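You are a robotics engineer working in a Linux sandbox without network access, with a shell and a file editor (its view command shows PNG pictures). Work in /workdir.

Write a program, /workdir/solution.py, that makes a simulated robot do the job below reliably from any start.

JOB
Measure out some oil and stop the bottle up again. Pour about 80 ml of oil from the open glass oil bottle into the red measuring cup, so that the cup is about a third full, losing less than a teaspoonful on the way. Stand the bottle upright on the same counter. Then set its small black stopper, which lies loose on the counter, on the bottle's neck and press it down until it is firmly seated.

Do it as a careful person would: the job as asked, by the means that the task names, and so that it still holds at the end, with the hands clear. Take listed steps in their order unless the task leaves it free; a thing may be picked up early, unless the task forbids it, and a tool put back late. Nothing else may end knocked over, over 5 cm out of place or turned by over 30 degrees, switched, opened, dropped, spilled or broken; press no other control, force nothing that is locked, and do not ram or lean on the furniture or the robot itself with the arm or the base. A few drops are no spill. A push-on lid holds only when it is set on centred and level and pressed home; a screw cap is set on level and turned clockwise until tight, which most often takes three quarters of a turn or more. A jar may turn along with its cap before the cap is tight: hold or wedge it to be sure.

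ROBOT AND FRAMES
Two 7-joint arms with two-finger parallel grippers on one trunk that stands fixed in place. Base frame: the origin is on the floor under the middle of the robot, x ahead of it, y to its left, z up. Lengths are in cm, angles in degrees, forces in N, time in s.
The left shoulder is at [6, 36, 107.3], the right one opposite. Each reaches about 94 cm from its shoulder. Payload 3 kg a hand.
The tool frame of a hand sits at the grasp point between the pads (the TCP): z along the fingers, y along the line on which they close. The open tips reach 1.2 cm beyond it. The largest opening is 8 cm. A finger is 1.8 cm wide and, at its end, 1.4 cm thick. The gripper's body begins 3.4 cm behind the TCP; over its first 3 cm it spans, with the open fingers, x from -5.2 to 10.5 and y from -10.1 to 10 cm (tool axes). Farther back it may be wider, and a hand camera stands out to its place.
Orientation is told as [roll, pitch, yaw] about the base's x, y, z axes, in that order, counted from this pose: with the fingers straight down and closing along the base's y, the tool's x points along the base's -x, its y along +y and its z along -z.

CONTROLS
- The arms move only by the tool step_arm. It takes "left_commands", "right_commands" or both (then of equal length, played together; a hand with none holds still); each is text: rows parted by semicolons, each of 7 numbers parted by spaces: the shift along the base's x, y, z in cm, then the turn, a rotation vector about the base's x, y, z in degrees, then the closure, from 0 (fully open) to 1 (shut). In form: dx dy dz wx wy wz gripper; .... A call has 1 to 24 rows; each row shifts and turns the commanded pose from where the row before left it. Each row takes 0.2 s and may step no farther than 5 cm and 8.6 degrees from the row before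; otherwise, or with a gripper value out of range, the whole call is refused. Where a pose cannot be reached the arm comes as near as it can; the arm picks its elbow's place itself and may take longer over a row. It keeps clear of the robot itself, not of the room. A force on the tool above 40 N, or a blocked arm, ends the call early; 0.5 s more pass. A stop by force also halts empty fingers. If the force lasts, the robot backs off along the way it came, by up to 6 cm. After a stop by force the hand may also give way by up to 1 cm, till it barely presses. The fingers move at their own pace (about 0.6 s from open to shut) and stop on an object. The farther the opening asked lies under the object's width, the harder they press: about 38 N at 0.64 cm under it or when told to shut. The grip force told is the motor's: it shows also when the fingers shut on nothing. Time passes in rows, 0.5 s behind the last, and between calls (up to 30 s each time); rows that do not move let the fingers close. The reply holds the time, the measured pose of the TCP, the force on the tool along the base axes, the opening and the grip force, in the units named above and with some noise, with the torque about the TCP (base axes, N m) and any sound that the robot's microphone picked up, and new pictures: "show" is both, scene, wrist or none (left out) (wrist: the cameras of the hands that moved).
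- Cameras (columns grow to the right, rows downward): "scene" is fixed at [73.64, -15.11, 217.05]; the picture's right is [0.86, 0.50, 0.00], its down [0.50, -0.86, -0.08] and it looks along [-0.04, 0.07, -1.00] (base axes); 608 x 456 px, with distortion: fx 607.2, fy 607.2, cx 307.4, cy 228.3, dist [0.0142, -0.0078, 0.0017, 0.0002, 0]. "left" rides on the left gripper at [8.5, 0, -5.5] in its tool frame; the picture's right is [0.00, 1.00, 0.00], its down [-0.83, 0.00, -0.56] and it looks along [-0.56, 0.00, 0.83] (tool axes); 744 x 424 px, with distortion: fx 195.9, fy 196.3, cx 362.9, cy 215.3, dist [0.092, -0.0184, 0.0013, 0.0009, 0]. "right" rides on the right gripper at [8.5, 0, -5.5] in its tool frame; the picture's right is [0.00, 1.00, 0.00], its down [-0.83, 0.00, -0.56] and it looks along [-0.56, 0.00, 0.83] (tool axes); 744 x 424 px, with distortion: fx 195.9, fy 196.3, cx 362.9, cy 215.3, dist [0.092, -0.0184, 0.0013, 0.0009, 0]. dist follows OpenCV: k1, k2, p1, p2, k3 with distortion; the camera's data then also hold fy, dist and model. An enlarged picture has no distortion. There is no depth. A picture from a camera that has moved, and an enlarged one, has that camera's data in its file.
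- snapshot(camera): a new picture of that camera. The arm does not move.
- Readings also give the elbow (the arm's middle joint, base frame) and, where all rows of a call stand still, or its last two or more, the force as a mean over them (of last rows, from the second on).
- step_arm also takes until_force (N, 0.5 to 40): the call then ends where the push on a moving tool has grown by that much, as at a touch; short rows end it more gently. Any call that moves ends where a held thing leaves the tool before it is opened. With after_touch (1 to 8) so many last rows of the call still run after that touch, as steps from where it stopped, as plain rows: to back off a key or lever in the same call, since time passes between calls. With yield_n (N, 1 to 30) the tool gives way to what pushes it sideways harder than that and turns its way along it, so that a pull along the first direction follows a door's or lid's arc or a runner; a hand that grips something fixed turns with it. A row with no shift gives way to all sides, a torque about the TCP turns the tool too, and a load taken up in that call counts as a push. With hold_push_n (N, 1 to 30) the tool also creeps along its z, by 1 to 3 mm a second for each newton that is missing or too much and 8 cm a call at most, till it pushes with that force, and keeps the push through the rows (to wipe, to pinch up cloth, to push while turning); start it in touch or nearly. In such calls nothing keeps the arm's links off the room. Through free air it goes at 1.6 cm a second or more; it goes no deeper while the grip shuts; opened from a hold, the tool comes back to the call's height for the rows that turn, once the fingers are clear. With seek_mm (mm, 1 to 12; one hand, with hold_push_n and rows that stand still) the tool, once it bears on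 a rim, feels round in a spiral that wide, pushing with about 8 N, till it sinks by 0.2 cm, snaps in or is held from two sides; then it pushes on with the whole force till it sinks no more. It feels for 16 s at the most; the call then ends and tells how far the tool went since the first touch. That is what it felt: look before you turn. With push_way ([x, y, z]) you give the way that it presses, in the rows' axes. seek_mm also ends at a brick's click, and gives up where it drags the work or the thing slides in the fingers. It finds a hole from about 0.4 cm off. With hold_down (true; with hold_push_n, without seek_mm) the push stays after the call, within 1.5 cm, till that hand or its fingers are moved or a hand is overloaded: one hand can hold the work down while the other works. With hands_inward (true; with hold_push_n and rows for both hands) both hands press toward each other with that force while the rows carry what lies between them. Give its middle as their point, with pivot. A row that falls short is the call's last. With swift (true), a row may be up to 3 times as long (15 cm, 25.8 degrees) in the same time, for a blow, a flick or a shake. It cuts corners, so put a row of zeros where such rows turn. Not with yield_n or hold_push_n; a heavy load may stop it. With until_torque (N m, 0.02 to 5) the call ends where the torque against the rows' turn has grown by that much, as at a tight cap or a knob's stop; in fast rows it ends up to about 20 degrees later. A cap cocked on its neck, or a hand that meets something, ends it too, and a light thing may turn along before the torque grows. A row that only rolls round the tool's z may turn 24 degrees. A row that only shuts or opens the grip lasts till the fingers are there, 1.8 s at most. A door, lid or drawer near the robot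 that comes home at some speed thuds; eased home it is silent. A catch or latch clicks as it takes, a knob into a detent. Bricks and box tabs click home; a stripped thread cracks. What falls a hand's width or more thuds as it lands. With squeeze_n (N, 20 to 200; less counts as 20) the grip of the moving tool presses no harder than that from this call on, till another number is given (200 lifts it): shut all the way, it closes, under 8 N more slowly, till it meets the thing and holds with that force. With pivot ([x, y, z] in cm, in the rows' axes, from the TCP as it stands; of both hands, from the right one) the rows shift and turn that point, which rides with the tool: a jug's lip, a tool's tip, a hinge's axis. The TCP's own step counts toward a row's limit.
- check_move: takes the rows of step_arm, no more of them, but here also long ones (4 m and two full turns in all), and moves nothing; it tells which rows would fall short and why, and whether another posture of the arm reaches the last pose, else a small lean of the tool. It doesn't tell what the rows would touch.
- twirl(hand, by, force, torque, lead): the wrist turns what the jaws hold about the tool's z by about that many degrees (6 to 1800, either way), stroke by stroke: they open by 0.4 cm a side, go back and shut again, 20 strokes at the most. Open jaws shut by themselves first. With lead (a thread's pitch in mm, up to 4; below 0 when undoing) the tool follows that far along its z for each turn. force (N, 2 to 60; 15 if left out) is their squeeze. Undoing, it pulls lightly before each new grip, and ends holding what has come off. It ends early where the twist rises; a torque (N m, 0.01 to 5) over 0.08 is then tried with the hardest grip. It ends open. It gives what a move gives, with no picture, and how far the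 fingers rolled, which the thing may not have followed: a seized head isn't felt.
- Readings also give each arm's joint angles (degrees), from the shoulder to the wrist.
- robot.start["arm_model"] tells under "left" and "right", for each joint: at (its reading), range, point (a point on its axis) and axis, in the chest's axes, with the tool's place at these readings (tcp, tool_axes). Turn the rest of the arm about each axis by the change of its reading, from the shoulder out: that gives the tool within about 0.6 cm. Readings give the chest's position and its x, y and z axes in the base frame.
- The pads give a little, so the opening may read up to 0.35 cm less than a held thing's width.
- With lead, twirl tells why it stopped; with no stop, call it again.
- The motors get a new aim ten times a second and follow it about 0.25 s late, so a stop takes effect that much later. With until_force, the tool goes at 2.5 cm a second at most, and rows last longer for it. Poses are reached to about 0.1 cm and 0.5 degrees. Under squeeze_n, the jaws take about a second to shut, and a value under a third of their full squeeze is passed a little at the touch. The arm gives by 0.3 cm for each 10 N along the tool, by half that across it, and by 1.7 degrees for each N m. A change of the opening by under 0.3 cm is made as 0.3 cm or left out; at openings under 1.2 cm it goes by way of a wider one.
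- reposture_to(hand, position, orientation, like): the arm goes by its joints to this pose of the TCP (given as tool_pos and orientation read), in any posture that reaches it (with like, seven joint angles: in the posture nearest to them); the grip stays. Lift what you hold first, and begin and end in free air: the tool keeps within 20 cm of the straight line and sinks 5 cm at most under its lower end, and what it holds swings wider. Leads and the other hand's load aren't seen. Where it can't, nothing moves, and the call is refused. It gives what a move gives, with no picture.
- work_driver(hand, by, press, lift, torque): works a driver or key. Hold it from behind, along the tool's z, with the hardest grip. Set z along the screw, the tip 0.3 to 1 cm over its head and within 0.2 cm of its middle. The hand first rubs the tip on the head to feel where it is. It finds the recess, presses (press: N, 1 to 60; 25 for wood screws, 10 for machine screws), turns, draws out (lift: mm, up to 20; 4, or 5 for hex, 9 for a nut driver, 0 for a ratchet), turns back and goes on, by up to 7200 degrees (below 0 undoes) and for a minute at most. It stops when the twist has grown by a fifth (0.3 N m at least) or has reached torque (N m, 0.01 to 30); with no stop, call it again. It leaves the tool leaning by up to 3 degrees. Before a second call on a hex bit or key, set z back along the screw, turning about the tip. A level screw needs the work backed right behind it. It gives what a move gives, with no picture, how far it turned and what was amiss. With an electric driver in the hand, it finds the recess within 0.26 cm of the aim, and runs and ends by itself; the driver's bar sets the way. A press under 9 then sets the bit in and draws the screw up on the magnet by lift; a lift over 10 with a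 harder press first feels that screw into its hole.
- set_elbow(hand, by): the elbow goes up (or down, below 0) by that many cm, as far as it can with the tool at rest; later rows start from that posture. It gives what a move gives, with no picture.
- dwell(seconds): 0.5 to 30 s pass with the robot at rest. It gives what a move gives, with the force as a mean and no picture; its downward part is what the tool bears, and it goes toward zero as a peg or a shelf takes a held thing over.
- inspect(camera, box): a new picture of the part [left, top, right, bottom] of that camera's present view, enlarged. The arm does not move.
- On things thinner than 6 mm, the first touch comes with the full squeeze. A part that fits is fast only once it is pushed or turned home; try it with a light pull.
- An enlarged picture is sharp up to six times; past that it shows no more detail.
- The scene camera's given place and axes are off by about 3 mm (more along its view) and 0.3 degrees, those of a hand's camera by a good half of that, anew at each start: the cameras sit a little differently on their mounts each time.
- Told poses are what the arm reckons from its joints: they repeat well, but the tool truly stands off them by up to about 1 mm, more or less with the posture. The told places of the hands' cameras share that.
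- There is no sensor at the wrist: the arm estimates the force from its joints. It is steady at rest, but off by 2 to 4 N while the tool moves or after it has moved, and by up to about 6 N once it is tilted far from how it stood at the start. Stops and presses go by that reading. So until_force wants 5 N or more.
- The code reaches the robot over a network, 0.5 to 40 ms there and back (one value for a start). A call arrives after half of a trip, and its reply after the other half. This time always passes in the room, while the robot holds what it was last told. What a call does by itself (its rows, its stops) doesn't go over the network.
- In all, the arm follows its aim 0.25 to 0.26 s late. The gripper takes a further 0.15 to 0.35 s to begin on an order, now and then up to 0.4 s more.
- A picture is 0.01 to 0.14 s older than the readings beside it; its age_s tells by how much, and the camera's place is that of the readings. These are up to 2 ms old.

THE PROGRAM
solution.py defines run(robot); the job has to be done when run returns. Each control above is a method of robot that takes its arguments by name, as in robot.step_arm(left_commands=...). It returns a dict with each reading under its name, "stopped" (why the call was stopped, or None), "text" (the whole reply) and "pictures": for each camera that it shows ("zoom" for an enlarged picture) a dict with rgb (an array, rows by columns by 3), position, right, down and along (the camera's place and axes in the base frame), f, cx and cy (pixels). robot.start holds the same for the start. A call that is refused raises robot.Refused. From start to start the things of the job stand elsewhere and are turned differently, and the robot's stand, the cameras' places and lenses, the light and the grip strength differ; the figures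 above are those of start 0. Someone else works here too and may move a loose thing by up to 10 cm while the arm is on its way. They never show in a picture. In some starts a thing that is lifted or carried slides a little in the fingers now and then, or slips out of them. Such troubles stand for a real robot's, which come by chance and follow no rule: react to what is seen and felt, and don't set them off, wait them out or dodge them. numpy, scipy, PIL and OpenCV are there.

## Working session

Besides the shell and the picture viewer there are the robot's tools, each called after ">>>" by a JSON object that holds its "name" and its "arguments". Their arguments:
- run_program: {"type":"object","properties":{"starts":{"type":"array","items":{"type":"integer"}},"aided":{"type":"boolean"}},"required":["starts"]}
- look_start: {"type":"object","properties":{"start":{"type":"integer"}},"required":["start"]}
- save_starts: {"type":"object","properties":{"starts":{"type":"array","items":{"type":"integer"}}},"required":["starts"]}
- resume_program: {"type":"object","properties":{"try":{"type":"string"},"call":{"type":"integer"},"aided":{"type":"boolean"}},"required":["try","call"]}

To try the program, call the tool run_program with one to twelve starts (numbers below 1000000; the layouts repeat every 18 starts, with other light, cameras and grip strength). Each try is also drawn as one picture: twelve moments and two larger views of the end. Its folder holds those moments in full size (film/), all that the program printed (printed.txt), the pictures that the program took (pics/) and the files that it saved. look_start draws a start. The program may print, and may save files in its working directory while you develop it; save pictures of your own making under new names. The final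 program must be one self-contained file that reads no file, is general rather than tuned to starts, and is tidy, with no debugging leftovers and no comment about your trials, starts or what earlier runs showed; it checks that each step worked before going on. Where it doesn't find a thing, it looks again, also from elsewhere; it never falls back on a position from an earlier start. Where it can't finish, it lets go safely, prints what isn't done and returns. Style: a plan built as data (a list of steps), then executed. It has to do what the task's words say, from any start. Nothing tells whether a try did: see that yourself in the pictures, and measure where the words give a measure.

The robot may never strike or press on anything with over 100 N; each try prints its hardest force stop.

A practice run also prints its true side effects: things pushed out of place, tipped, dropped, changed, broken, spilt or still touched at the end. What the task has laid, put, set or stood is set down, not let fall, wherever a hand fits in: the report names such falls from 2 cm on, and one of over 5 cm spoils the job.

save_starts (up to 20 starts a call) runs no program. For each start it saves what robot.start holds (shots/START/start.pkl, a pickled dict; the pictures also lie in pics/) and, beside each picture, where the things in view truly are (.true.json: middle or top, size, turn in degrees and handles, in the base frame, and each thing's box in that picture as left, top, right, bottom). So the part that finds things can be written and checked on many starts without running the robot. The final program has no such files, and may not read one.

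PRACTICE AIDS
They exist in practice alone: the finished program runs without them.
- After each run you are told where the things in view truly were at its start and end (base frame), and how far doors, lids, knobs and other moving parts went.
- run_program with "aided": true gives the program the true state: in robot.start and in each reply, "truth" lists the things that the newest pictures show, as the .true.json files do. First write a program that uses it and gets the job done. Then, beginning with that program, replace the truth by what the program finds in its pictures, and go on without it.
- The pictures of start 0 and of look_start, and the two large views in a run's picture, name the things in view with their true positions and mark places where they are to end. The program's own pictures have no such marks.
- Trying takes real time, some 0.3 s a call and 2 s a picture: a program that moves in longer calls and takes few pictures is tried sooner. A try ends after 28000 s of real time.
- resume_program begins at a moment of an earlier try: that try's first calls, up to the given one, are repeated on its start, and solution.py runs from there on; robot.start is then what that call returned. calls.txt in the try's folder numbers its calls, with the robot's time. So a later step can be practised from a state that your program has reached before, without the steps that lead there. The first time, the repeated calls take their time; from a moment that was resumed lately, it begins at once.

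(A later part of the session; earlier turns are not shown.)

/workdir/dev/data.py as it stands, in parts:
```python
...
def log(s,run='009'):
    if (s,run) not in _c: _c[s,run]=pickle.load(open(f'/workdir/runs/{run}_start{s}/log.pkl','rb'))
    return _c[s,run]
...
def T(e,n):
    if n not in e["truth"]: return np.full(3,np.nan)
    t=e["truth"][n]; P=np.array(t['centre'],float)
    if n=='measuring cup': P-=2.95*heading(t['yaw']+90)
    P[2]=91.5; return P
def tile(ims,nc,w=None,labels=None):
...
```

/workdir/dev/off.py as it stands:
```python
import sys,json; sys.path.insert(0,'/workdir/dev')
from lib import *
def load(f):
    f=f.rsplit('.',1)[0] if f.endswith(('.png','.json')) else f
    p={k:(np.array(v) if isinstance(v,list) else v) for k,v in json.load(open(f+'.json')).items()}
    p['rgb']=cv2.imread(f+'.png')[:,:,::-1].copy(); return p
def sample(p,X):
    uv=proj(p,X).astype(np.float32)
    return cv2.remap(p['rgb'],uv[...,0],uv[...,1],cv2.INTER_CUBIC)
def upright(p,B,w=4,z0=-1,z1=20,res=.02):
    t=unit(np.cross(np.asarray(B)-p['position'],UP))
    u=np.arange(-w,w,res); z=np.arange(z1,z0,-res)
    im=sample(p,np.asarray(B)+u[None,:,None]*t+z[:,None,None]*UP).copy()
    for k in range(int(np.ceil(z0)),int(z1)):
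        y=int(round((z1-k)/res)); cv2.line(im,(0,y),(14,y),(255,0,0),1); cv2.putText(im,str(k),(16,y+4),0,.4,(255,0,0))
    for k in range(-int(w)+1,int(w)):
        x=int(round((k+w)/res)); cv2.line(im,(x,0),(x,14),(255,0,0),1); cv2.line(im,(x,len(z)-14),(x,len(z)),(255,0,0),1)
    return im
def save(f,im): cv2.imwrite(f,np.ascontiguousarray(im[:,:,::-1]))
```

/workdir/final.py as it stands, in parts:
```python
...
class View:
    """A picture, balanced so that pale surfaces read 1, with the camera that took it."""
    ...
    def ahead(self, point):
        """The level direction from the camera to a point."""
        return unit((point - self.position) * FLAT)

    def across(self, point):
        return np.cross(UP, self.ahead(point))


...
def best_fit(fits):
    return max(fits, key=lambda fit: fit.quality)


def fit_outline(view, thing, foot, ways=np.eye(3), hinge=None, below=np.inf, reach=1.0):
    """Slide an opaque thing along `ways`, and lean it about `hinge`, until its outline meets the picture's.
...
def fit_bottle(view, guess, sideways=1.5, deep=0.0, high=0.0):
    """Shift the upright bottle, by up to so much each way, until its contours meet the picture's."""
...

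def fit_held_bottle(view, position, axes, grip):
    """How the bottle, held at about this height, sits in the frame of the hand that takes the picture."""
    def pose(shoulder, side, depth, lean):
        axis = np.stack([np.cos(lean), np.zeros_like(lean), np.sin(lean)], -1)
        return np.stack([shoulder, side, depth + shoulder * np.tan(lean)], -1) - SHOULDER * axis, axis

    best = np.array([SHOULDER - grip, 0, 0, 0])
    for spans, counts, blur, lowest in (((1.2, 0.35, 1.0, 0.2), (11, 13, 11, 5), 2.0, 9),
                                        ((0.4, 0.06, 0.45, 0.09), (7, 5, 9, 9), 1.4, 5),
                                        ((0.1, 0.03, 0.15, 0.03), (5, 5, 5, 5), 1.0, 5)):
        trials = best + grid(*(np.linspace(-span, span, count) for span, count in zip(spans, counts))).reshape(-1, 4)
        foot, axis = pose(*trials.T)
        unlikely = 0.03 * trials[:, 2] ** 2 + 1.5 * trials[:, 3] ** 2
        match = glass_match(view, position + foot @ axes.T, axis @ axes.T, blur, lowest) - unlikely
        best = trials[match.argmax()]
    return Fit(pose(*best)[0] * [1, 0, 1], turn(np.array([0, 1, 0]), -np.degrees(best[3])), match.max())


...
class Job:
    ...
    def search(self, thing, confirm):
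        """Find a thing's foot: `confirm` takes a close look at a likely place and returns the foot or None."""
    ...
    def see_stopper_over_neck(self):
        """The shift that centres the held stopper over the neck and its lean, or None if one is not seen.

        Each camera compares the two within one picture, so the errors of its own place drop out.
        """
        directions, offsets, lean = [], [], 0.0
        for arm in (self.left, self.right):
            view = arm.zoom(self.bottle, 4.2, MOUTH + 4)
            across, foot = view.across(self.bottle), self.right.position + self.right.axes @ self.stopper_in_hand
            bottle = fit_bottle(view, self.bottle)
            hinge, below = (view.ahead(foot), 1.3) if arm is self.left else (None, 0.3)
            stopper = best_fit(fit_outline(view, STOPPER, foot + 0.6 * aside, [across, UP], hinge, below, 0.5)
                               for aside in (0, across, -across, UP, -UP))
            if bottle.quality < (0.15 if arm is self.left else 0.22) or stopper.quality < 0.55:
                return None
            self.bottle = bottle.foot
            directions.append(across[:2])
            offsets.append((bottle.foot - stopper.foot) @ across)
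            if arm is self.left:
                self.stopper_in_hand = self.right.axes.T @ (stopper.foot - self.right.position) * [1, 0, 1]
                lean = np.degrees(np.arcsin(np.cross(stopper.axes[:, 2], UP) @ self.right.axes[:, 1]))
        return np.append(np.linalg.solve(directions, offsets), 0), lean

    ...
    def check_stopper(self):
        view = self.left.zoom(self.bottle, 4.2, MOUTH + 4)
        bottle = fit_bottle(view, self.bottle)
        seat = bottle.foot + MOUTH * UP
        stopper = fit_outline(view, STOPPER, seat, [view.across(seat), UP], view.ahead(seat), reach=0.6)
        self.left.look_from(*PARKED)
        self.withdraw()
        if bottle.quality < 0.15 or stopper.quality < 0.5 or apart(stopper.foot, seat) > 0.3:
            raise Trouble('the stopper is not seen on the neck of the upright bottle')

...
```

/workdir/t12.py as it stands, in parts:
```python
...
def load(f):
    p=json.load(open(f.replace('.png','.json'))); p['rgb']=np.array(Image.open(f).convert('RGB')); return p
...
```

```bash
cd /workdir; ls runs/021_start701408/pics/*.png | tail -24 | xargs -n1 basename | tr '\n' ' '; tail -40 runs/021_start701408/calls.txt | tr '\n' '|'; python - <<'E'
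import glob,json,numpy as np,cv2,sys
sys.path.insert(0,'dev')
from data import tile
from PIL import Image
fs=sorted(glob.glob('runs/021_start701408/pics/*_zoom.png'))[-9:]
for f in fs: print(f[-12:],open(f.replace('png','json')).read()[:60])
Image.fromarray(tile([np.array(Image.open(f).convert('RGB')) for f in fs],3,w=500,labels=[f[-12:-9] for f in fs])).save('v/f701408.png')
E
```

```text
147_zoom.png 150_zoom.png 160_zoom.png 161_zoom.png 163_scene.png 164_left.png 165_right.png 166_zoom.png 170_zoom.png 171_zoom.png 173_zoom.png 174_zoom.png 177_scene.png 178_left.png 179_right.png 180_zoom.png 184_zoom.png 185_zoom.png 187_zoom.png 188_zoom.png 190_scene.png 191_left.png 192_right.png 193_zoom.png 146 117.3 s snapshot|147 117.3 s snapshot|148 117.5 s inspect|149 119.0 s step_arm|150 120.5 s step_arm|151 121.4 s step_arm|152 121.4 s inspect|153 121.5 s inspect|154 122.5 s step_arm|155 122.5 s inspect|156 122.7 s inspect|157 124.4 s step_arm|158 124.4 s snapshot|159 124.5 s snapshot|160 124.5 s snapshot|161 124.6 s inspect|162 126.4 s step_arm|163 127.1 s step_arm|164 127.8 s step_arm|165 127.8 s inspect|166 128.0 s inspect|167 129.0 s step_arm|168 129.0 s inspect|169 129.1 s inspect|170 130.9 s step_arm|171 130.9 s snapshot|172 130.9 s snapshot|173 131.0 s snapshot|174 131.1 s inspect|175 133.7 s step_arm|176 134.6 s step_arm|177 136.3 s step_arm|178 138.4 s step_arm|179 142.4 s step_arm|180 143.5 s step_arm|181 144.6 s step_arm|182 146.1 s step_arm|183 147.4 s step_arm|184 150.3 s step_arm|185 153.7 s step_arm|171_zoom.png {"position": [70.51, -17.36, 115.73], "right": [-0.2711, 0.9
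173_zoom.png {"position": [71.61, 9.96, 110.96], "right": [0.9615, 0.2747
174_zoom.png {"position": [70.48, -16.89, 114.87], "right": [-0.2708, 0.9
180_zoom.png {"position": [71.63, 9.95, 110.93], "right": [0.9615, 0.2747
184_zoom.png {"position": [71.22, 10.54, 111.01], "right": [0.959, 0.2833
185_zoom.png {"position": [70.4, -16.91, 115.77], "right": [-0.2889, 0.95
187_zoom.png {"position": [71.22, 10.53, 111.0], "right": [0.959, 0.2836,
188_zoom.png {"position": [70.49, -16.99, 114.76], "right": [-0.2887, 0.9
193_zoom.png {"position": [71.21, 10.52, 111.0], "right": [0.959, 0.2835,
```

View /workdir/v/f701408.png

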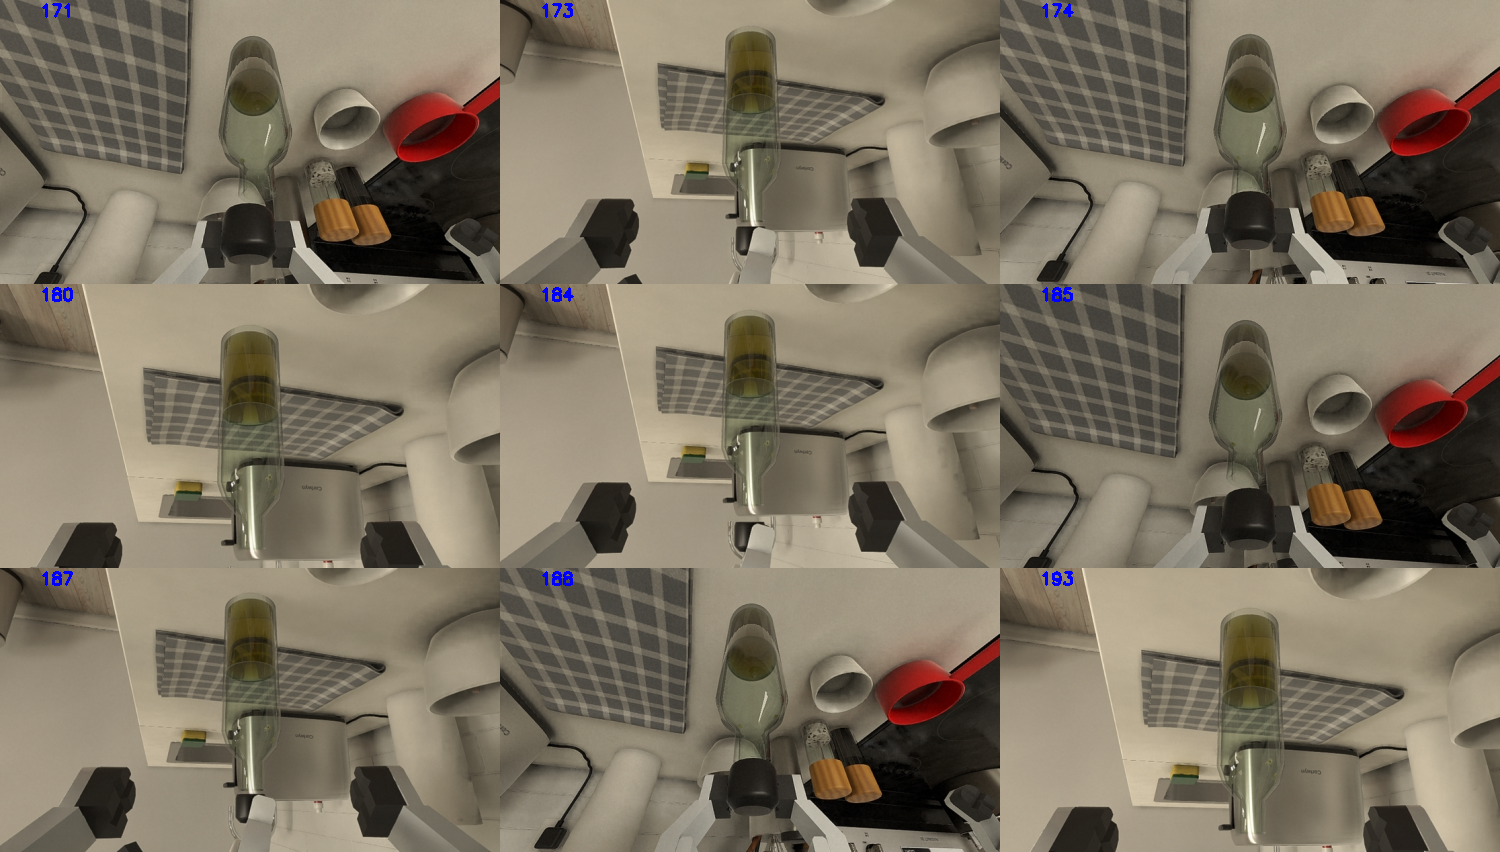

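```bash
cd /workdir; cat > dev/solution_fit.py <<'E'
import sys; sys.path.insert(0,'/workdir/dev')
import importlib, wrap
def run(robot):
    importlib.reload(wrap); wrap.run(robot,lambda F,P:wrap.spy(P,F,'best_fit'))
E
cp dev/solution_fit.py solution.py
```

```text
(no output)
```

>>> {"name": "run_program", "arguments": {"starts": [701408], "aided": true}}

```text
start 701408: the program ran to its end; ended at 134 s after 160 calls; force stops 0; side effects: none; picture: runs/022_start701408/film.png
truly, at the start (base frame, cm): oil bottle middle [78.5, -14.5, 100.7], turned -140.0 degrees; measuring cup middle [77.2, 11.5, 94.0], turned 90.0 degrees; right counter top [90.0, -30.0, 91.5], turned -90.0 degrees; oil bottle stopper middle [69.2, -4.0, 92.6], turned -90.0 degrees
truly, at the end (base frame, cm): oil bottle middle [79.1, -14.5, 100.7], turned -140.0 degrees; measuring cup middle [77.2, 11.5, 94.0], turned 90.0 degrees; right counter top [90.0, -30.0, 91.5], turned -90.0 degrees; oil bottle stopper middle [79.1, -14.5, 111.1], turned -63.0 degrees; pepper mill top middle [94.7, 9.7, 102.7], turned to -0.0 degrees (shut 0.0, open 360.0)
truly, parts that move: pepper mill top turns from 0 (shut) to 360 (open) degrees: -0 at the start, -0 to -0 on the way, -0 at the end; salt mill top turns from 0 (shut) to 360 (open) degrees: -0 at the start, -0 to -0 on the way, -0 at the end; front right burner knob turns from 0 (shut) to 270 (open) degrees: 0 at the start, 0 to 0 on the way, 0 at the end
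The cup holds 78 ml of oil.
The oil is measured out and the bottle is stopped up.
```

```bash
cd /workdir; cp final.py solution.py; grep -A62 "STEP set the" runs/022_start701408/trace.txt | cut -c1-150
```

```text
STEP set the stopper on the neck
      truth oil bottle stopper [78.6, -14.5, 114.3] 0
    141 112.6 right [79.37, -14.32, 114.55] 2.47 F [-0.6, -0.6, 0.1]  
    142 115.0 left [74.89, 0.72, 111.34] 7.99 F [0.9, -1.0, 0.7]  
      truth oil bottle stopper [78.6, -14.6, 112.7] 0
    143 115.9 right [79.45, -14.48, 112.99] 2.47 F [-0.4, -1.0, 0.7]  
   fit_bottle [68] (array([ 78.79, -14.6 ,  90.96]), 0.36)
   best_fit [68] (array([ 78.4 , -14.8 , 111.51]), 0.78)
   fit_bottle [69] (array([ 78.81, -14.67,  90.96]), 0.22)
   best_fit [69] (array([ 78.44, -14.93, 111.89]), 0.72)
   see_stopper_over_neck [69] (array([0.37, 0.26, 0.  ]), np.float64(-0.40957357463248145))
      truth oil bottle stopper [79.0, -14.4, 111.6] 0
    146 117.0 right [79.82, -14.25, 111.83] 2.47 F [-0.6, -1.6, 2.1]  
   fit_bottle [70] (array([ 78.78, -14.68,  90.96]), 0.37)
   best_fit [70] (array([ 78.76, -14.57, 110.33]), 0.75)
   fit_bottle [71] (array([ 78.77, -14.66,  90.96]), 0.23)
   best_fit [71] (array([ 78.74, -14.52, 110.6 ]), 0.75)
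   see_stopper_over_neck [71] (array([ 0.03, -0.14,  0.  ]), np.float64(-0.7385009279703031))
    149 118.0 right [79.79, -14.38, 111.77] 2.47 F [-1.2, -0.9, 2.1]  
   fit_bottle [72] (array([ 78.78, -14.66,  90.96]), 0.35)
   best_fit [72] (array([ 78.74, -14.7 , 110.27]), 0.75)
   fit_bottle [73] (array([ 78.8 , -14.71,  90.96]), 0.22)
   best_fit [73] (array([ 78.74, -14.71, 110.65]), 0.7)
   see_stopper_over_neck [73] (array([ 0.05, -0.  ,  0.  ]), np.float64(-0.77154835305222))
STEP press the stopper home
      truth oil bottle stopper [79.0, -14.4, 111.1] 0
    152 121.1 right [79.83, -14.26, 111.39] 2.47 F [1.3, -1.2, 1.6] snap stopped in row 11 (right hand): the force on the tool changed by as much as w
STEP let go of the stopper
    153 122.2 right [79.78, -14.37, 111.36] 2.76 F [0.0, -1.9, 1.4]  
    154 123.3 right [79.78, -14.37, 111.35] 3.07 F [0.0, -1.9, 1.3]  
    155 124.8 right [79.78, -14.37, 111.35] 3.55 F [0.1, -1.9, 1.3]  
    156 126.1 right [79.78, -14.37, 111.35] 4.97 F [0.0, -2.0, 1.4]  
    157 127.8 right [79.78, -14.41, 119.29] 4.97 F [-0.4, 0.6, -0.7]  
STEP see that the bottle stands stopped up
   fit_bottle [74] (array([ 78.76, -14.72,  90.96]), 0.36)
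    159 130.3 left [63.35, 28.79, 123.7] 7.99 F [-0.9, -2.1, 0.7]  
    160 133.6 right [50.04, -21.96, 127.0] 4.97 F [1.2, -1.2, 0.3]  
```

```bash
cd /workdir; grep -v truth runs/022_start701408/trace.txt | grep "fit_bottle\|watch_cup\|see_stopper \|STEP\|stopped in" | head -24 | cut -c1-120; for f in runs/01[5-8]*/trace.txt; do echo -n "$(grep watch_cup $f | head -1 | sed 's/.* \([0-9.]*\) *\]$/\1/')>$(grep fit_bottle $f | tail -1 | sed 's/.*, *\([0-9.]*\) *\]).*/\1/') "; done
```

```text
STEP find the measuring cup
   watch_cup [6] [80.   11.01 91.29]
STEP take the oil bottle
   fit_bottle [10] (array([ 79.28, -14.7 ,  91.29]), 0.49)
   fit_bottle [12] (array([ 79.1 , -14.58,  91.29]), 0.53)
   fit_bottle [12] (array([ 79.06, -14.6 ,  90.99]), 0.57)
   fit_bottle [13] (array([ 78.49, -14.52,  90.99]), 0.55)
   fit_bottle [13] (array([ 78.53, -14.53,  90.95]), 0.57)
   fit_bottle [14] (array([ 78.63, -14.57,  90.96]), 0.52)
   fit_bottle [14] (array([ 78.62, -14.58,  90.96]), 0.52)
   fit_bottle [15] (array([ 78.77, -14.59,  90.96]), 0.33)
   fit_bottle [15] (array([ 78.81, -14.6 ,  91.04]), 0.34)
STEP pour 80 ml of oil into the cup
STEP stand the bottle upright
    116 78.4 right [79.13, -14.47, 99.98] 5.33 F [0.7, -5.2, 4.1]  stopped in row 13 (right hand): the force on the tool
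   fit_bottle [61] (array([ 79.4 , -14.42,  90.96]), 0.55)
STEP take the stopper
   see_stopper [65] [69.95 -4.28 91.1 ]
   see_stopper [66] [69.93 -4.32 91.11]
   see_stopper [67] [69.98 -4.31 91.14]
STEP set the stopper on the neck
   fit_bottle [68] (array([ 78.79, -14.6 ,  90.96]), 0.36)
   fit_bottle [69] (array([ 78.81, -14.67,  90.96]), 0.22)
   fit_bottle [70] (array([ 78.78, -14.68,  90.96]), 0.37)
91.43>91.43 91.58>91.68 91.21>91.45 91.26>91.12 91.95>91.56 >91.6    watch_cup [6] None>91.53 91.22>91.5 91.57>91.62 91.42>91.34 91.58>91.15 >91.35 >91.35 91.59>91.67 91.58>91.61 91.18>91.52 >91.37 > 91.21>91.41 91.38>91.4 91.56>91.64 91.63>91.29 91.49>91.55 91.12>91.45 91.34>91.46 91.57>91.65 91.81>91.49 
```

```bash
cd /workdir; cat > t14.py <<'E'
import sys,glob; sys.path.insert(0,'dev')
from data import *
import final as F, time
from multiprocessing import Pool
def one(d):
    try: L=pickle.load(open(d+'/log.pkl','rb'))
    except Exception: return []
    rng=np.random.default_rng(len(L)); o=[]
    S=[e for e in L if 'see_stopper_over_neck' in e['tag'] and 'oil bottle' in e['truth']]
    for e in S[:2]+S[-2:]:
        v=F.View(e['pic']); P=T(e,'oil bottle'); a=v.ahead(P); l=v.across(P)
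        ref=F.fit_bottle(v,P,.5,.7,.7)
        g=P+rng.uniform(-.5,.5)*a+rng.uniform(-.8,.8)*l+rng.uniform(-.7,.7)*F.UP
        t=time.time(); f0=F.fit_bottle(v,g); f1=F.fit_bottle(v,f0.foot,.3,.8,.8); t=time.time()-t
        f2=F.fit_bottle(v,f0.foot,.3,0,.8)
        # an empty place, for the level of false matches
        n0=F.fit_bottle(v,P+l*rng.choice([-1,1])*rng.uniform(6,8)); n1=F.fit_bottle(v,n0.foot,.3,.8,.8)
        o.append([e['cam']=='left',(f0.foot-ref.foot)@l,(f1.foot-ref.foot)@l,(f2.foot-ref.foot)@l,(f1.foot-P)@a,f1.foot[2]-91.5,f2.foot[2]-91.5,f0.quality,f1.quality,f2.quality,n0.quality,n1.quality,t])
    return o
with Pool(2) as p: E=np.array(sum(p.map(one,sorted(glob.glob('runs/01[5678]_*')+glob.glob('runs/022_*'))),[]))
np.set_printoptions(precision=2,suppress=True,linewidth=200)
print('        side0 side1 side2 depth1 z1 z2 q0 q1 q2 n0 n1 t')
for k,n in enumerate(('right','left')):
    X=E[E[:,0]==k][:,1:]; print(n,len(X)); print(' mean',X.mean(0)); print(' sd  ',X.std(0)); print(' min ',X.min(0)); print(' max ',X.max(0))
E
time python t14.py
```

```text
        side0 side1 side2 depth1 z1 z2 q0 q1 q2 n0 n1 t
right 51
 mean [ 0.   -0.   -0.   -0.03 -0.13 -0.22  0.45  0.54  0.49 -0.05 -0.01  0.44]
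 sd   [0.04 0.01 0.04 0.19 0.25 0.31 0.07 0.02 0.07 0.04 0.04 0.04]
 min  [-0.13 -0.02 -0.17 -0.37 -1.05 -1.13  0.31  0.5   0.33 -0.14 -0.1   0.4 ]
 max  [0.11 0.04 0.1  0.56 0.25 0.2  0.54 0.58 0.58 0.05 0.07 0.55]
left 53
 mean [ 0.    0.   -0.    0.63 -0.12 -0.03  0.31  0.33  0.34 -0.14 -0.08  0.43]
 sd   [0.03 0.01 0.03 0.3  0.26 0.19 0.06 0.15 0.05 0.05 0.06 0.02]
 min  [-0.08 -0.01 -0.06 -0.13 -1.2  -0.61  0.17  0.    0.19 -0.25 -0.22  0.39]
 max  [0.07 0.01 0.05 1.24 0.28 0.3  0.43 0.45 0.43 0.05 0.17 0.5 ]
real	1m27.389s
user	2m17.282s
sys	0m11.678s
```

```bash
cd /workdir; cat > t15.py <<'E'
import sys,glob,re; sys.path.insert(0,'dev')
from data import *
import final as F, time
from multiprocessing import Pool
def one(d):
    try: L=pickle.load(open(d+'/log.pkl','rb'))
    except Exception: return []
    tr=open(d+'/trace.txt').read(); o=[]
    S=[(i,e) for i,e in enumerate(L) if 'see_stopper_over_neck' in e['tag'] and 'oil bottle' in e['truth'] and e['cam']=='left']
    for i,e in S[:1]+S[-1:]:
        m=re.search(r'fit_bottle \[%d\] \(array\(\[([^\]]*)\]'%i,tr); g=np.array([float(x) for x in m.group(1).split(',')])
        v=F.View(e['pic']); l=v.across(g); s=np.array(e['truth']['oil bottle stopper']['centre'])-1.1*F.UP
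        b=F.fit_bottle(v,g,.3,0,.8); st=F.best_fit(F.fit_outline(v,F.STOPPER,s+.6*a,[l,F.UP],v.ahead(s),1.3,.5) for a in (0,l,-l,F.UP,-F.UP))
        true=s[2]-110
        o.append([st.foot[2]-g[2]-18.5-true,st.foot[2]-b.foot[2]-18.5-true,st.foot[2]-s[2],b.quality,st.quality,int(d.split('start')[1])])
    return o
with Pool(2) as p: E=np.array(sum(p.map(one,sorted(glob.glob('runs/01[5678]_*')+glob.glob('runs/022_*'))),[]))
np.set_printoptions(precision=2,suppress=True,linewidth=200)
X=E[:,:5]; print('gap error: fixed z, fitted z | stopper z err | q'); print(' mean',X.mean(0)); print(' sd  ',X.std(0)); print(' min ',X.min(0)); print(' max ',X.max(0)); print(E[np.abs(E[:,:2]).max(1)>.3])
E
time python t15.py
```

```text
gap error: fixed z, fitted z | stopper z err | q
 mean [0.13 0.1  0.05 0.34 0.95]
 sd   [0.19 0.21 0.13 0.08 0.08]
 min  [-0.15 -0.32 -0.14 -0.1   0.75]
 max  [0.55 0.82 0.28 0.45 1.  ]
[[     0.3       0.3      -0.06      0.3       1.     2013.  ]
 [     0.32      0.38     -0.06      0.35      1.     2026.  ]
 [     0.36      0.36     -0.02      0.34      1.     2026.  ]
 [     0.55      0.55      0.16      0.3       1.     2031.  ]
 [     0.33      0.33      0.02      0.36      1.     2033.  ]
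 [     0.4       0.11      0.05      0.37      0.99   2033.  ]
 [     0.42      0.42     -0.06      0.24      0.75   2034.  ]
 [     0.39      0.33      0.24      0.34      0.85   2001.  ]
 [     0.42      0.25      0.27      0.31      0.85   2001.  ]
 [     0.37     -0.03      0.24      0.41      0.99   2027.  ]
 [     0.47      0.24      0.26      0.37      0.93   2039.  ]
 [     0.39     -0.18      0.18      0.39      0.9    2039.  ]
 [     0.14     -0.32      0.19     -0.1       1.     2040.  ]
 [     0.15      0.5       0.2       0.4       1.     2040.  ]
 [     0.25      0.82      0.24      0.31      1.     2043.  ]
 [     0.45      0.05     -0.09      0.38      0.76 701408.  ]
 [     0.42      0.02     -0.12      0.38      0.75 701408.  ]]
real	0m4.393s
user	0m6.408s
sys	0m1.177s
```

```bash
cd /workdir; sed -e 's/f1=F.fit_bottle(v,f0.foot,.3,.8,.8)/f1=F.fit_bottle(v,f0.foot,.3,1.6,.8)/; s/n1=F.fit_bottle(v,n0.foot,.3,.8,.8)/n1=F.fit_bottle(v,n0.foot,.3,1.6,.8)/; s/ref=F.fit_bottle(v,P,.5,.7,.7)/ref=F.fit_bottle(v,P,.5,1.2,.7)/' t14.py > t16.py; python t16.py; python - <<'E'
import sys,json,numpy as np; from PIL import Image; import final as F
for n in (160,161,170,171,173,174,184,185,187,188):
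    f=f'runs/021_start701408/pics/{n}_zoom.png'; p=json.load(open(f.replace('png','json'))); p['rgb']=np.array(Image.open(f).convert('RGB')); v=F.View(p)
    a=F.fit_bottle(v,np.array([78.7,-14.5,90.96])); b=F.fit_bottle(v,a.foot,.3,1.6,.8); print(n,np.round(a.foot,2),round(a.quality,2),'->',np.round(b.foot,2),round(b.quality,2))
E
```

```text
        side0 side1 side2 depth1 z1 z2 q0 q1 q2 n0 n1 t
right 51
 mean [ 0.01  0.   -0.   -0.03 -0.14 -0.22  0.45  0.54  0.49 -0.05 -0.01  0.46]
 sd   [0.04 0.01 0.04 0.19 0.25 0.31 0.07 0.02 0.07 0.04 0.04 0.04]
 min  [-0.11 -0.02 -0.17 -0.37 -1.05 -1.13  0.31  0.5   0.33 -0.14 -0.1   0.4 ]
 max  [0.11 0.02 0.1  0.56 0.25 0.2  0.54 0.58 0.58 0.05 0.07 0.59]
left 53
 mean [-0.   -0.   -0.    0.65 -0.13 -0.03  0.31  0.4   0.34 -0.14 -0.08  0.45]
 sd   [0.03 0.01 0.03 0.31 0.27 0.19 0.06 0.05 0.05 0.05 0.05 0.03]
 min  [-0.08 -0.02 -0.06 -0.13 -1.2  -0.61  0.17  0.25  0.19 -0.25 -0.2   0.4 ]
 max  [0.07 0.01 0.05 1.24 0.28 0.3  0.43 0.47 0.43 0.05 0.   0.52]
160 [ 78.66 -14.51  90.96] 0.34 -> [ 78.94 -15.32  91.3 ] 0.43
161 [ 78.72 -14.57  90.96] 0.23 -> [ 79.59 -14.29  91.25] 0.54
170 [ 78.66 -14.51  90.96] 0.35 -> [ 78.93 -15.33  91.19] 0.43
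171 [ 78.76 -14.67  90.96] 0.22 -> [ 79.67 -14.33  91.19] 0.54
173 [ 78.66 -14.51  90.96] 0.35 -> [ 78.96 -15.38  91.19] 0.43
174 [ 78.75 -14.68  90.96] 0.22 -> [ 79.62 -14.36  91.3 ] 0.53
184 [ 78.68 -14.51  90.96] 0.34 -> [ 78.99 -15.43  91.3 ] 0.42
185 [ 78.73 -14.61  90.96] 0.24 -> [ 79.61 -14.34  91.25] 0.52
187 [ 78.68 -14.51  90.96] 0.35 -> [ 78.97 -15.37  91.25] 0.44
188 [ 78.69 -14.48  90.96] 0.22 -> [ 79.6  -14.32  91.25] 0.53
```

```bash
cd /workdir; cp final.py dev/final_v2.py; python - <<'E'
s=open('final.py').read()
def rep(a,b):
    global s
    assert s.count(a)==1,a
    s=s.replace(a,b)
rep('''def fit_held_bottle(''','''def sight_bottle(view, guess):
    """Correct the bottle's place across the line of sight only, whatever its distance and height seem to be."""
    fit, across = fit_bottle(view, fit_bottle(view, guess).foot, 0.3, 1.6, 0.8), view.across(guess)
    return fit._replace(foot=guess + ((fit.foot - guess) @ across) * across)


def fit_held_bottle(''')
rep('''            bottle = fit_bottle(view, self.bottle)
            hinge''','''            bottle = sight_bottle(view, self.bottle)
            hinge''')
rep("if bottle.quality < (0.15 if arm is self.left else 0.22) or stopper.quality < 0.55:","if bottle.quality < 0.17 or stopper.quality < 0.55:")
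rep('''        bottle = fit_bottle(view, self.bottle)
        seat''','''        bottle = sight_bottle(view, self.bottle)
        seat''')
rep("if bottle.quality < 0.15 or stopper.quality < 0.5 or","if bottle.quality < 0.17 or stopper.quality < 0.5 or")
open('final.py','w').write(s)
E
awk 'length>120{print FILENAME": "FNR}' final.py; python -c "import final"; 
python - <<'E'
# margins of every quality gate in the logged runs
import glob,re,numpy as np
Q={}
for f in glob.glob('/workdir/runs/01[5678]*/trace.txt')+glob.glob('/workdir/runs/022*/trace.txt'):
    step='';k=0
    for l in open(f):
        if l.startswith('STEP'): step=l[5:22].strip();k=0
        m=re.match(r'\s+(fit_bottle|fit_held_bottle) \[\d+\] .*, (-?[\d.]+)\)$',l)
        if m and step in('take the oil bott','stand the bottle'):
            Q.setdefault((step,m.group(1),k),[]).append(float(m.group(2))); k+=1
for k,v in sorted(Q.items()):
    if len(v)>15: print(k,len(v),np.round(np.sort(v)[:4],2),round(np.median(v),2))
E
sed -i "s/wrap.spy(P,F,'best_fit')/(wrap.spy(P,F,'best_fit'),wrap.spy(P,F,'sight_bottle'))/" dev/solution_fit.py; cp dev/solution_fit.py solution.py
```

```text
('stand the bottle', 'fit_held_bottle', 0) 26 [0.32 0.36 0.36 0.38] 0.42
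('take the oil bott', 'fit_bottle', 0) 32 [0.41 0.44 0.45 0.45] 0.52
('take the oil bott', 'fit_bottle', 1) 32 [0.08 0.44 0.47 0.48] 0.52
('take the oil bott', 'fit_bottle', 2) 32 [0.41 0.41 0.43 0.44] 0.53
('take the oil bott', 'fit_bottle', 3) 32 [0.36 0.43 0.44 0.44] 0.51
('take the oil bott', 'fit_bottle', 4) 32 [0.   0.26 0.28 0.28] 0.48
('take the oil bott', 'fit_bottle', 5) 19 [0.45 0.46 0.46 0.47] 0.51
('take the oil bott', 'fit_bottle', 6) 19 [0.42 0.46 0.47 0.48] 0.51
('take the oil bott', 'fit_bottle', 7) 19 [0.26 0.27 0.28 0.28] 0.31
('take the oil bott', 'fit_bottle', 8) 19 [0.26 0.27 0.29 0.29] 0.32
('take the oil bott', 'fit_held_bottle', 9) 16 [0.19 0.23 0.34 0.37] 0.41
('take the oil bott', 'fit_held_bottle', 10) 17 [0.15 0.18 0.2  0.21] 0.3
```

>>> {"name": "run_program", "arguments": {"starts": [701408,2013,2031], "aided": true}}

```text
start 701408: the program ran to its end; ended at 144 s after 175 calls; force stops 0; side effects: none; picture: runs/023_start701408/film.png
truly, at the start (base frame, cm): oil bottle middle [78.5, -14.5, 100.7], turned -140.0 degrees; measuring cup middle [77.2, 11.5, 94.0], turned 90.0 degrees; right counter top [90.0, -30.0, 91.5], turned -90.0 degrees; oil bottle stopper middle [69.2, -4.0, 92.6], turned -90.0 degrees
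truly, at the end (base frame, cm): oil bottle middle [79.0, -14.8, 100.7], turned -140.0 degrees; measuring cup middle [77.2, 11.5, 94.0], turned 90.0 degrees; right counter top [90.0, -30.0, 91.5], turned -90.0 degrees; oil bottle stopper middle [79.0, -14.8, 111.1], turned -64.0 degrees; pepper mill top middle [94.7, 9.7, 102.7], turned to -0.0 degrees (shut 0.0, open 360.0)
truly, parts that move: pepper mill top turns from 0 (shut) to 360 (open) degrees: -0 at the start, -0 to -0 on the way, -0 at the end; salt mill top turns from 0 (shut) to 360 (open) degrees: -0 at the start, -0 to -0 on the way, -0 at the end; front right burner knob turns from 0 (shut) to 270 (open) degrees: 0 at the start, 0 to 0 on the way, 0 at the end
The cup holds 81 ml of oil.
The oil is measured out and the bottle is stopped up.

start 2013: the program ran to its end; ended at 138 s after 157 calls; force stops 0; side effects: none; picture: runs/023_start2013/film.png
truly, at the start (base frame, cm): oil bottle middle [72.1, -11.1, 100.7], turned 0.0 degrees; measuring cup middle [85.2, 13.9, 94.0], turned -105.0 degrees; right counter top [95.0, -25.0, 91.5], turned -90.0 degrees; oil bottle stopper middle [74.5, 1.0, 92.6], turned -90.0 degrees
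truly, at the end (base frame, cm): oil bottle middle [76.8, -9.7, 100.7], turned -1.0 degrees; measuring cup middle [85.2, 13.9, 94.0], turned -105.0 degrees; right counter top [95.0, -25.0, 91.5], turned -90.0 degrees; oil bottle stopper middle [76.8, -9.7, 111.1], turned -14.0 degrees; pepper mill top middle [100.0, 14.7, 102.7], turned to -0.0 degrees (shut 0.0, open 360.0)
truly, parts that move: pepper mill top turns from 0 (shut) to 360 (open) degrees: -0 at the start, -0 to -0 on the way, -0 at the end; salt mill top turns from 0 (shut) to 360 (open) degrees: -0 at the start, -0 to -0 on the way, -0 at the end; front right burner knob turns from 0 (shut) to 270 (open) degrees: 0 at the start, 0 to 0 on the way, 0 at the end
The cup holds 79 ml of oil.
The oil is measured out and the bottle is stopped up.

start 2031: the program ran to its end; ended at 138 s after 153 calls; force stops 0; side effects: none; picture: runs/023_start2031/film.png
truly, at the start (base frame, cm): oil bottle middle [72.1, -11.1, 100.7], turned 0.0 degrees; measuring cup middle [85.2, 13.9, 94.0], turned -105.0 degrees; right counter top [95.0, -25.0, 91.5], turned -90.0 degrees
truly, at the end (base frame, cm): oil bottle middle [76.7, -9.8, 100.7], turned -3.0 degrees; measuring cup middle [85.2, 13.9, 94.0], turned -105.0 degrees; right counter top [95.0, -25.0, 91.5], turned -90.0 degrees; oil bottle stopper middle [76.7, -9.8, 111.1], turned -14.0 degrees; pepper mill top middle [100.0, 14.7, 102.7], turned to -0.0 degrees (shut 0.0, open 360.0)
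truly, parts that move: pepper mill top turns from 0 (shut) to 360 (open) degrees: -0 at the start, -0 to -0 on the way, -0 at the end; salt mill top turns from 0 (shut) to 360 (open) degrees: -0 at the start, -0 to -0 on the way, -0 at the end; front right burner knob turns from 0 (shut) to 270 (open) degrees: 0 at the start, 0 to 0 on the way, 0 at the end
The cup holds 80 ml of oil.
The oil is measured out and the bottle is stopped up.
```

```bash
cd /workdir; cp final.py solution.py; for s in 701408 2013 2031; do echo == $s; grep -A70 "STEP set the" runs/023_start$s/trace.txt | grep "sight\|best_fit\|over_neck\|snap" | cut -c1-110; done
```

```text
== 701408
   sight_bottle [71] (array([ 78.86, -14.99,  90.98]), 0.43)
   best_fit [71] (array([ 78.99, -14.96, 111.56]), 0.79)
   sight_bottle [72] (array([ 78.83, -14.87,  90.98]), 0.52)
   best_fit [72] (array([ 78.99, -14.99, 111.89]), 0.69)
   see_stopper_over_neck [72] (array([-0.17,  0.13,  0.  ]), np.float64(-0.24504939778264132))
   sight_bottle [73] (array([ 78.86, -14.86,  90.98]), 0.43)
   best_fit [73] (array([ 78.8 , -14.85, 110.28]), 0.76)
   sight_bottle [74] (array([ 78.86, -14.85,  90.98]), 0.54)
   best_fit [74] (array([ 78.8 , -14.83, 110.61]), 0.8)
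   see_stopper_over_neck [74] (array([ 0.07, -0.03,  0.  ]), np.float64(-0.27821933788521175))
   sight_bottle [75] (array([ 78.84, -14.86,  90.98]), 0.42)
   best_fit [75] (array([ 78.87, -14.95, 110.27]), 0.76)
   sight_bottle [76] (array([ 78.84, -14.86,  90.98]), 0.54)
   best_fit [76] (array([ 78.87, -14.93, 110.62]), 0.77)
   see_stopper_over_neck [76] (array([-0.03,  0.07,  0.  ]), np.float64(-0.41694548005024556))
   sight_bottle [77] (array([ 78.85, -14.86,  90.98]), 0.43)
   best_fit [77] (array([ 78.87, -14.94, 110.28]), 0.76)
   sight_bottle [78] (array([ 78.84, -14.85,  90.98]), 0.54)
   best_fit [78] (array([ 78.87, -14.93, 110.62]), 0.77)
   see_stopper_over_neck [78] (array([-0.02,  0.08,  0.  ]), np.float64(-0.3578946524571295))
   sight_bottle [79] (array([ 78.85, -14.85,  90.98]), 0.42)
   best_fit [79] (array([ 78.85, -14.78, 110.37]), 0.76)
   sight_bottle [80] (array([ 78.85, -14.86,  90.98]), 0.53)
   best_fit [80] (array([ 78.86, -14.79, 110.73]), 0.72)
   see_stopper_over_neck [80] (array([-0.  , -0.07,  0.  ]), np.float64(-0.3135041212235566))
   sight_bottle [81] (array([ 78.85, -14.87,  90.98]), 0.41)
   best_fit [81] (array([ 78.81, -14.85, 110.24]), 0.76)
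   sight_bottle [82] (array([ 78.84, -14.85,  90.98]), 0.54)
   best_fit [82] (array([ 78.81, -14.83, 110.6 ]), 0.8)
   see_stopper_over_neck [82] (array([ 0.03, -0.02,  0.  ]), np.float64(-0.28686952911371044))
    167 131.4 right [79.85, -14.52, 111.44] 2.45 F [-0.2, -1.7, 2.2] snap stopped in row 11 (right hand): the 
== 2013
   sight_bottle [68] (array([76.58, -9.63, 91.63]), 0.41)
   best_fit [68] (array([ 77.12,  -9.41, 112.  ]), 1.0)
   sight_bottle [69] (array([76.67, -9.87, 91.63]), 0.53)
   best_fit [69] (array([ 77.18,  -9.58, 112.18]), 0.85)
   see_stopper_over_neck [69] (array([-0.51, -0.29,  0.  ]), np.float64(0.9504891183043144))
   sight_bottle [70] (array([76.7 , -9.87, 91.63]), 0.43)
   best_fit [70] (array([ 76.63,  -9.74, 110.86]), 0.97)
   sight_bottle [71] (array([76.7 , -9.86, 91.63]), 0.55)
   best_fit [71] (array([ 76.69,  -9.92, 111.1 ]), 0.82)
   see_stopper_over_neck [71] (array([0.  , 0.06, 0.  ]), np.float64(0.8558034587254215))
    149 125.6 right [76.71, -9.6, 111.73] 2.45 F [-0.3, -1.6, 1.9] snap stopped in row 14 (right hand): the fo
   sight_bottle [72] (array([76.67, -9.87, 91.63]), 0.43)
== 2031
   sight_bottle [66] (array([76.96, -9.71, 91.65]), 0.38)
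   best_fit [66] (array([ 77.28,  -9.52, 112.08]), 1.0)
   sight_bottle [67] (array([76.94, -9.66, 91.65]), 0.57)
   best_fit [67] (array([ 77.28,  -9.52, 111.74]), 0.98)
   see_stopper_over_neck [67] (array([-0.34, -0.15,  0.  ]), np.float64(0.020110048313005897))
   sight_bottle [68] (array([76.93, -9.67, 91.65]), 0.38)
   best_fit [68] (array([ 76.92,  -9.69, 110.91]), 1.0)
   sight_bottle [69] (array([76.93, -9.69, 91.65]), 0.57)
   best_fit [69] (array([ 76.94,  -9.73, 110.58]), 0.98)
   see_stopper_over_neck [69] (array([-0.01,  0.03,  0.  ]), np.float64(0.15308082324411632))
    145 125.8 right [76.52, -9.87, 111.81] 2.41 F [-0.4, 0.1, 1.3] snap stopped in row 14 (right hand): the fo
   sight_bottle [70] (array([76.97, -9.68, 91.65]), 0.39)
```

```bash
cd /workdir; cmp final.py solution.py && echo same
```

```text
same
```

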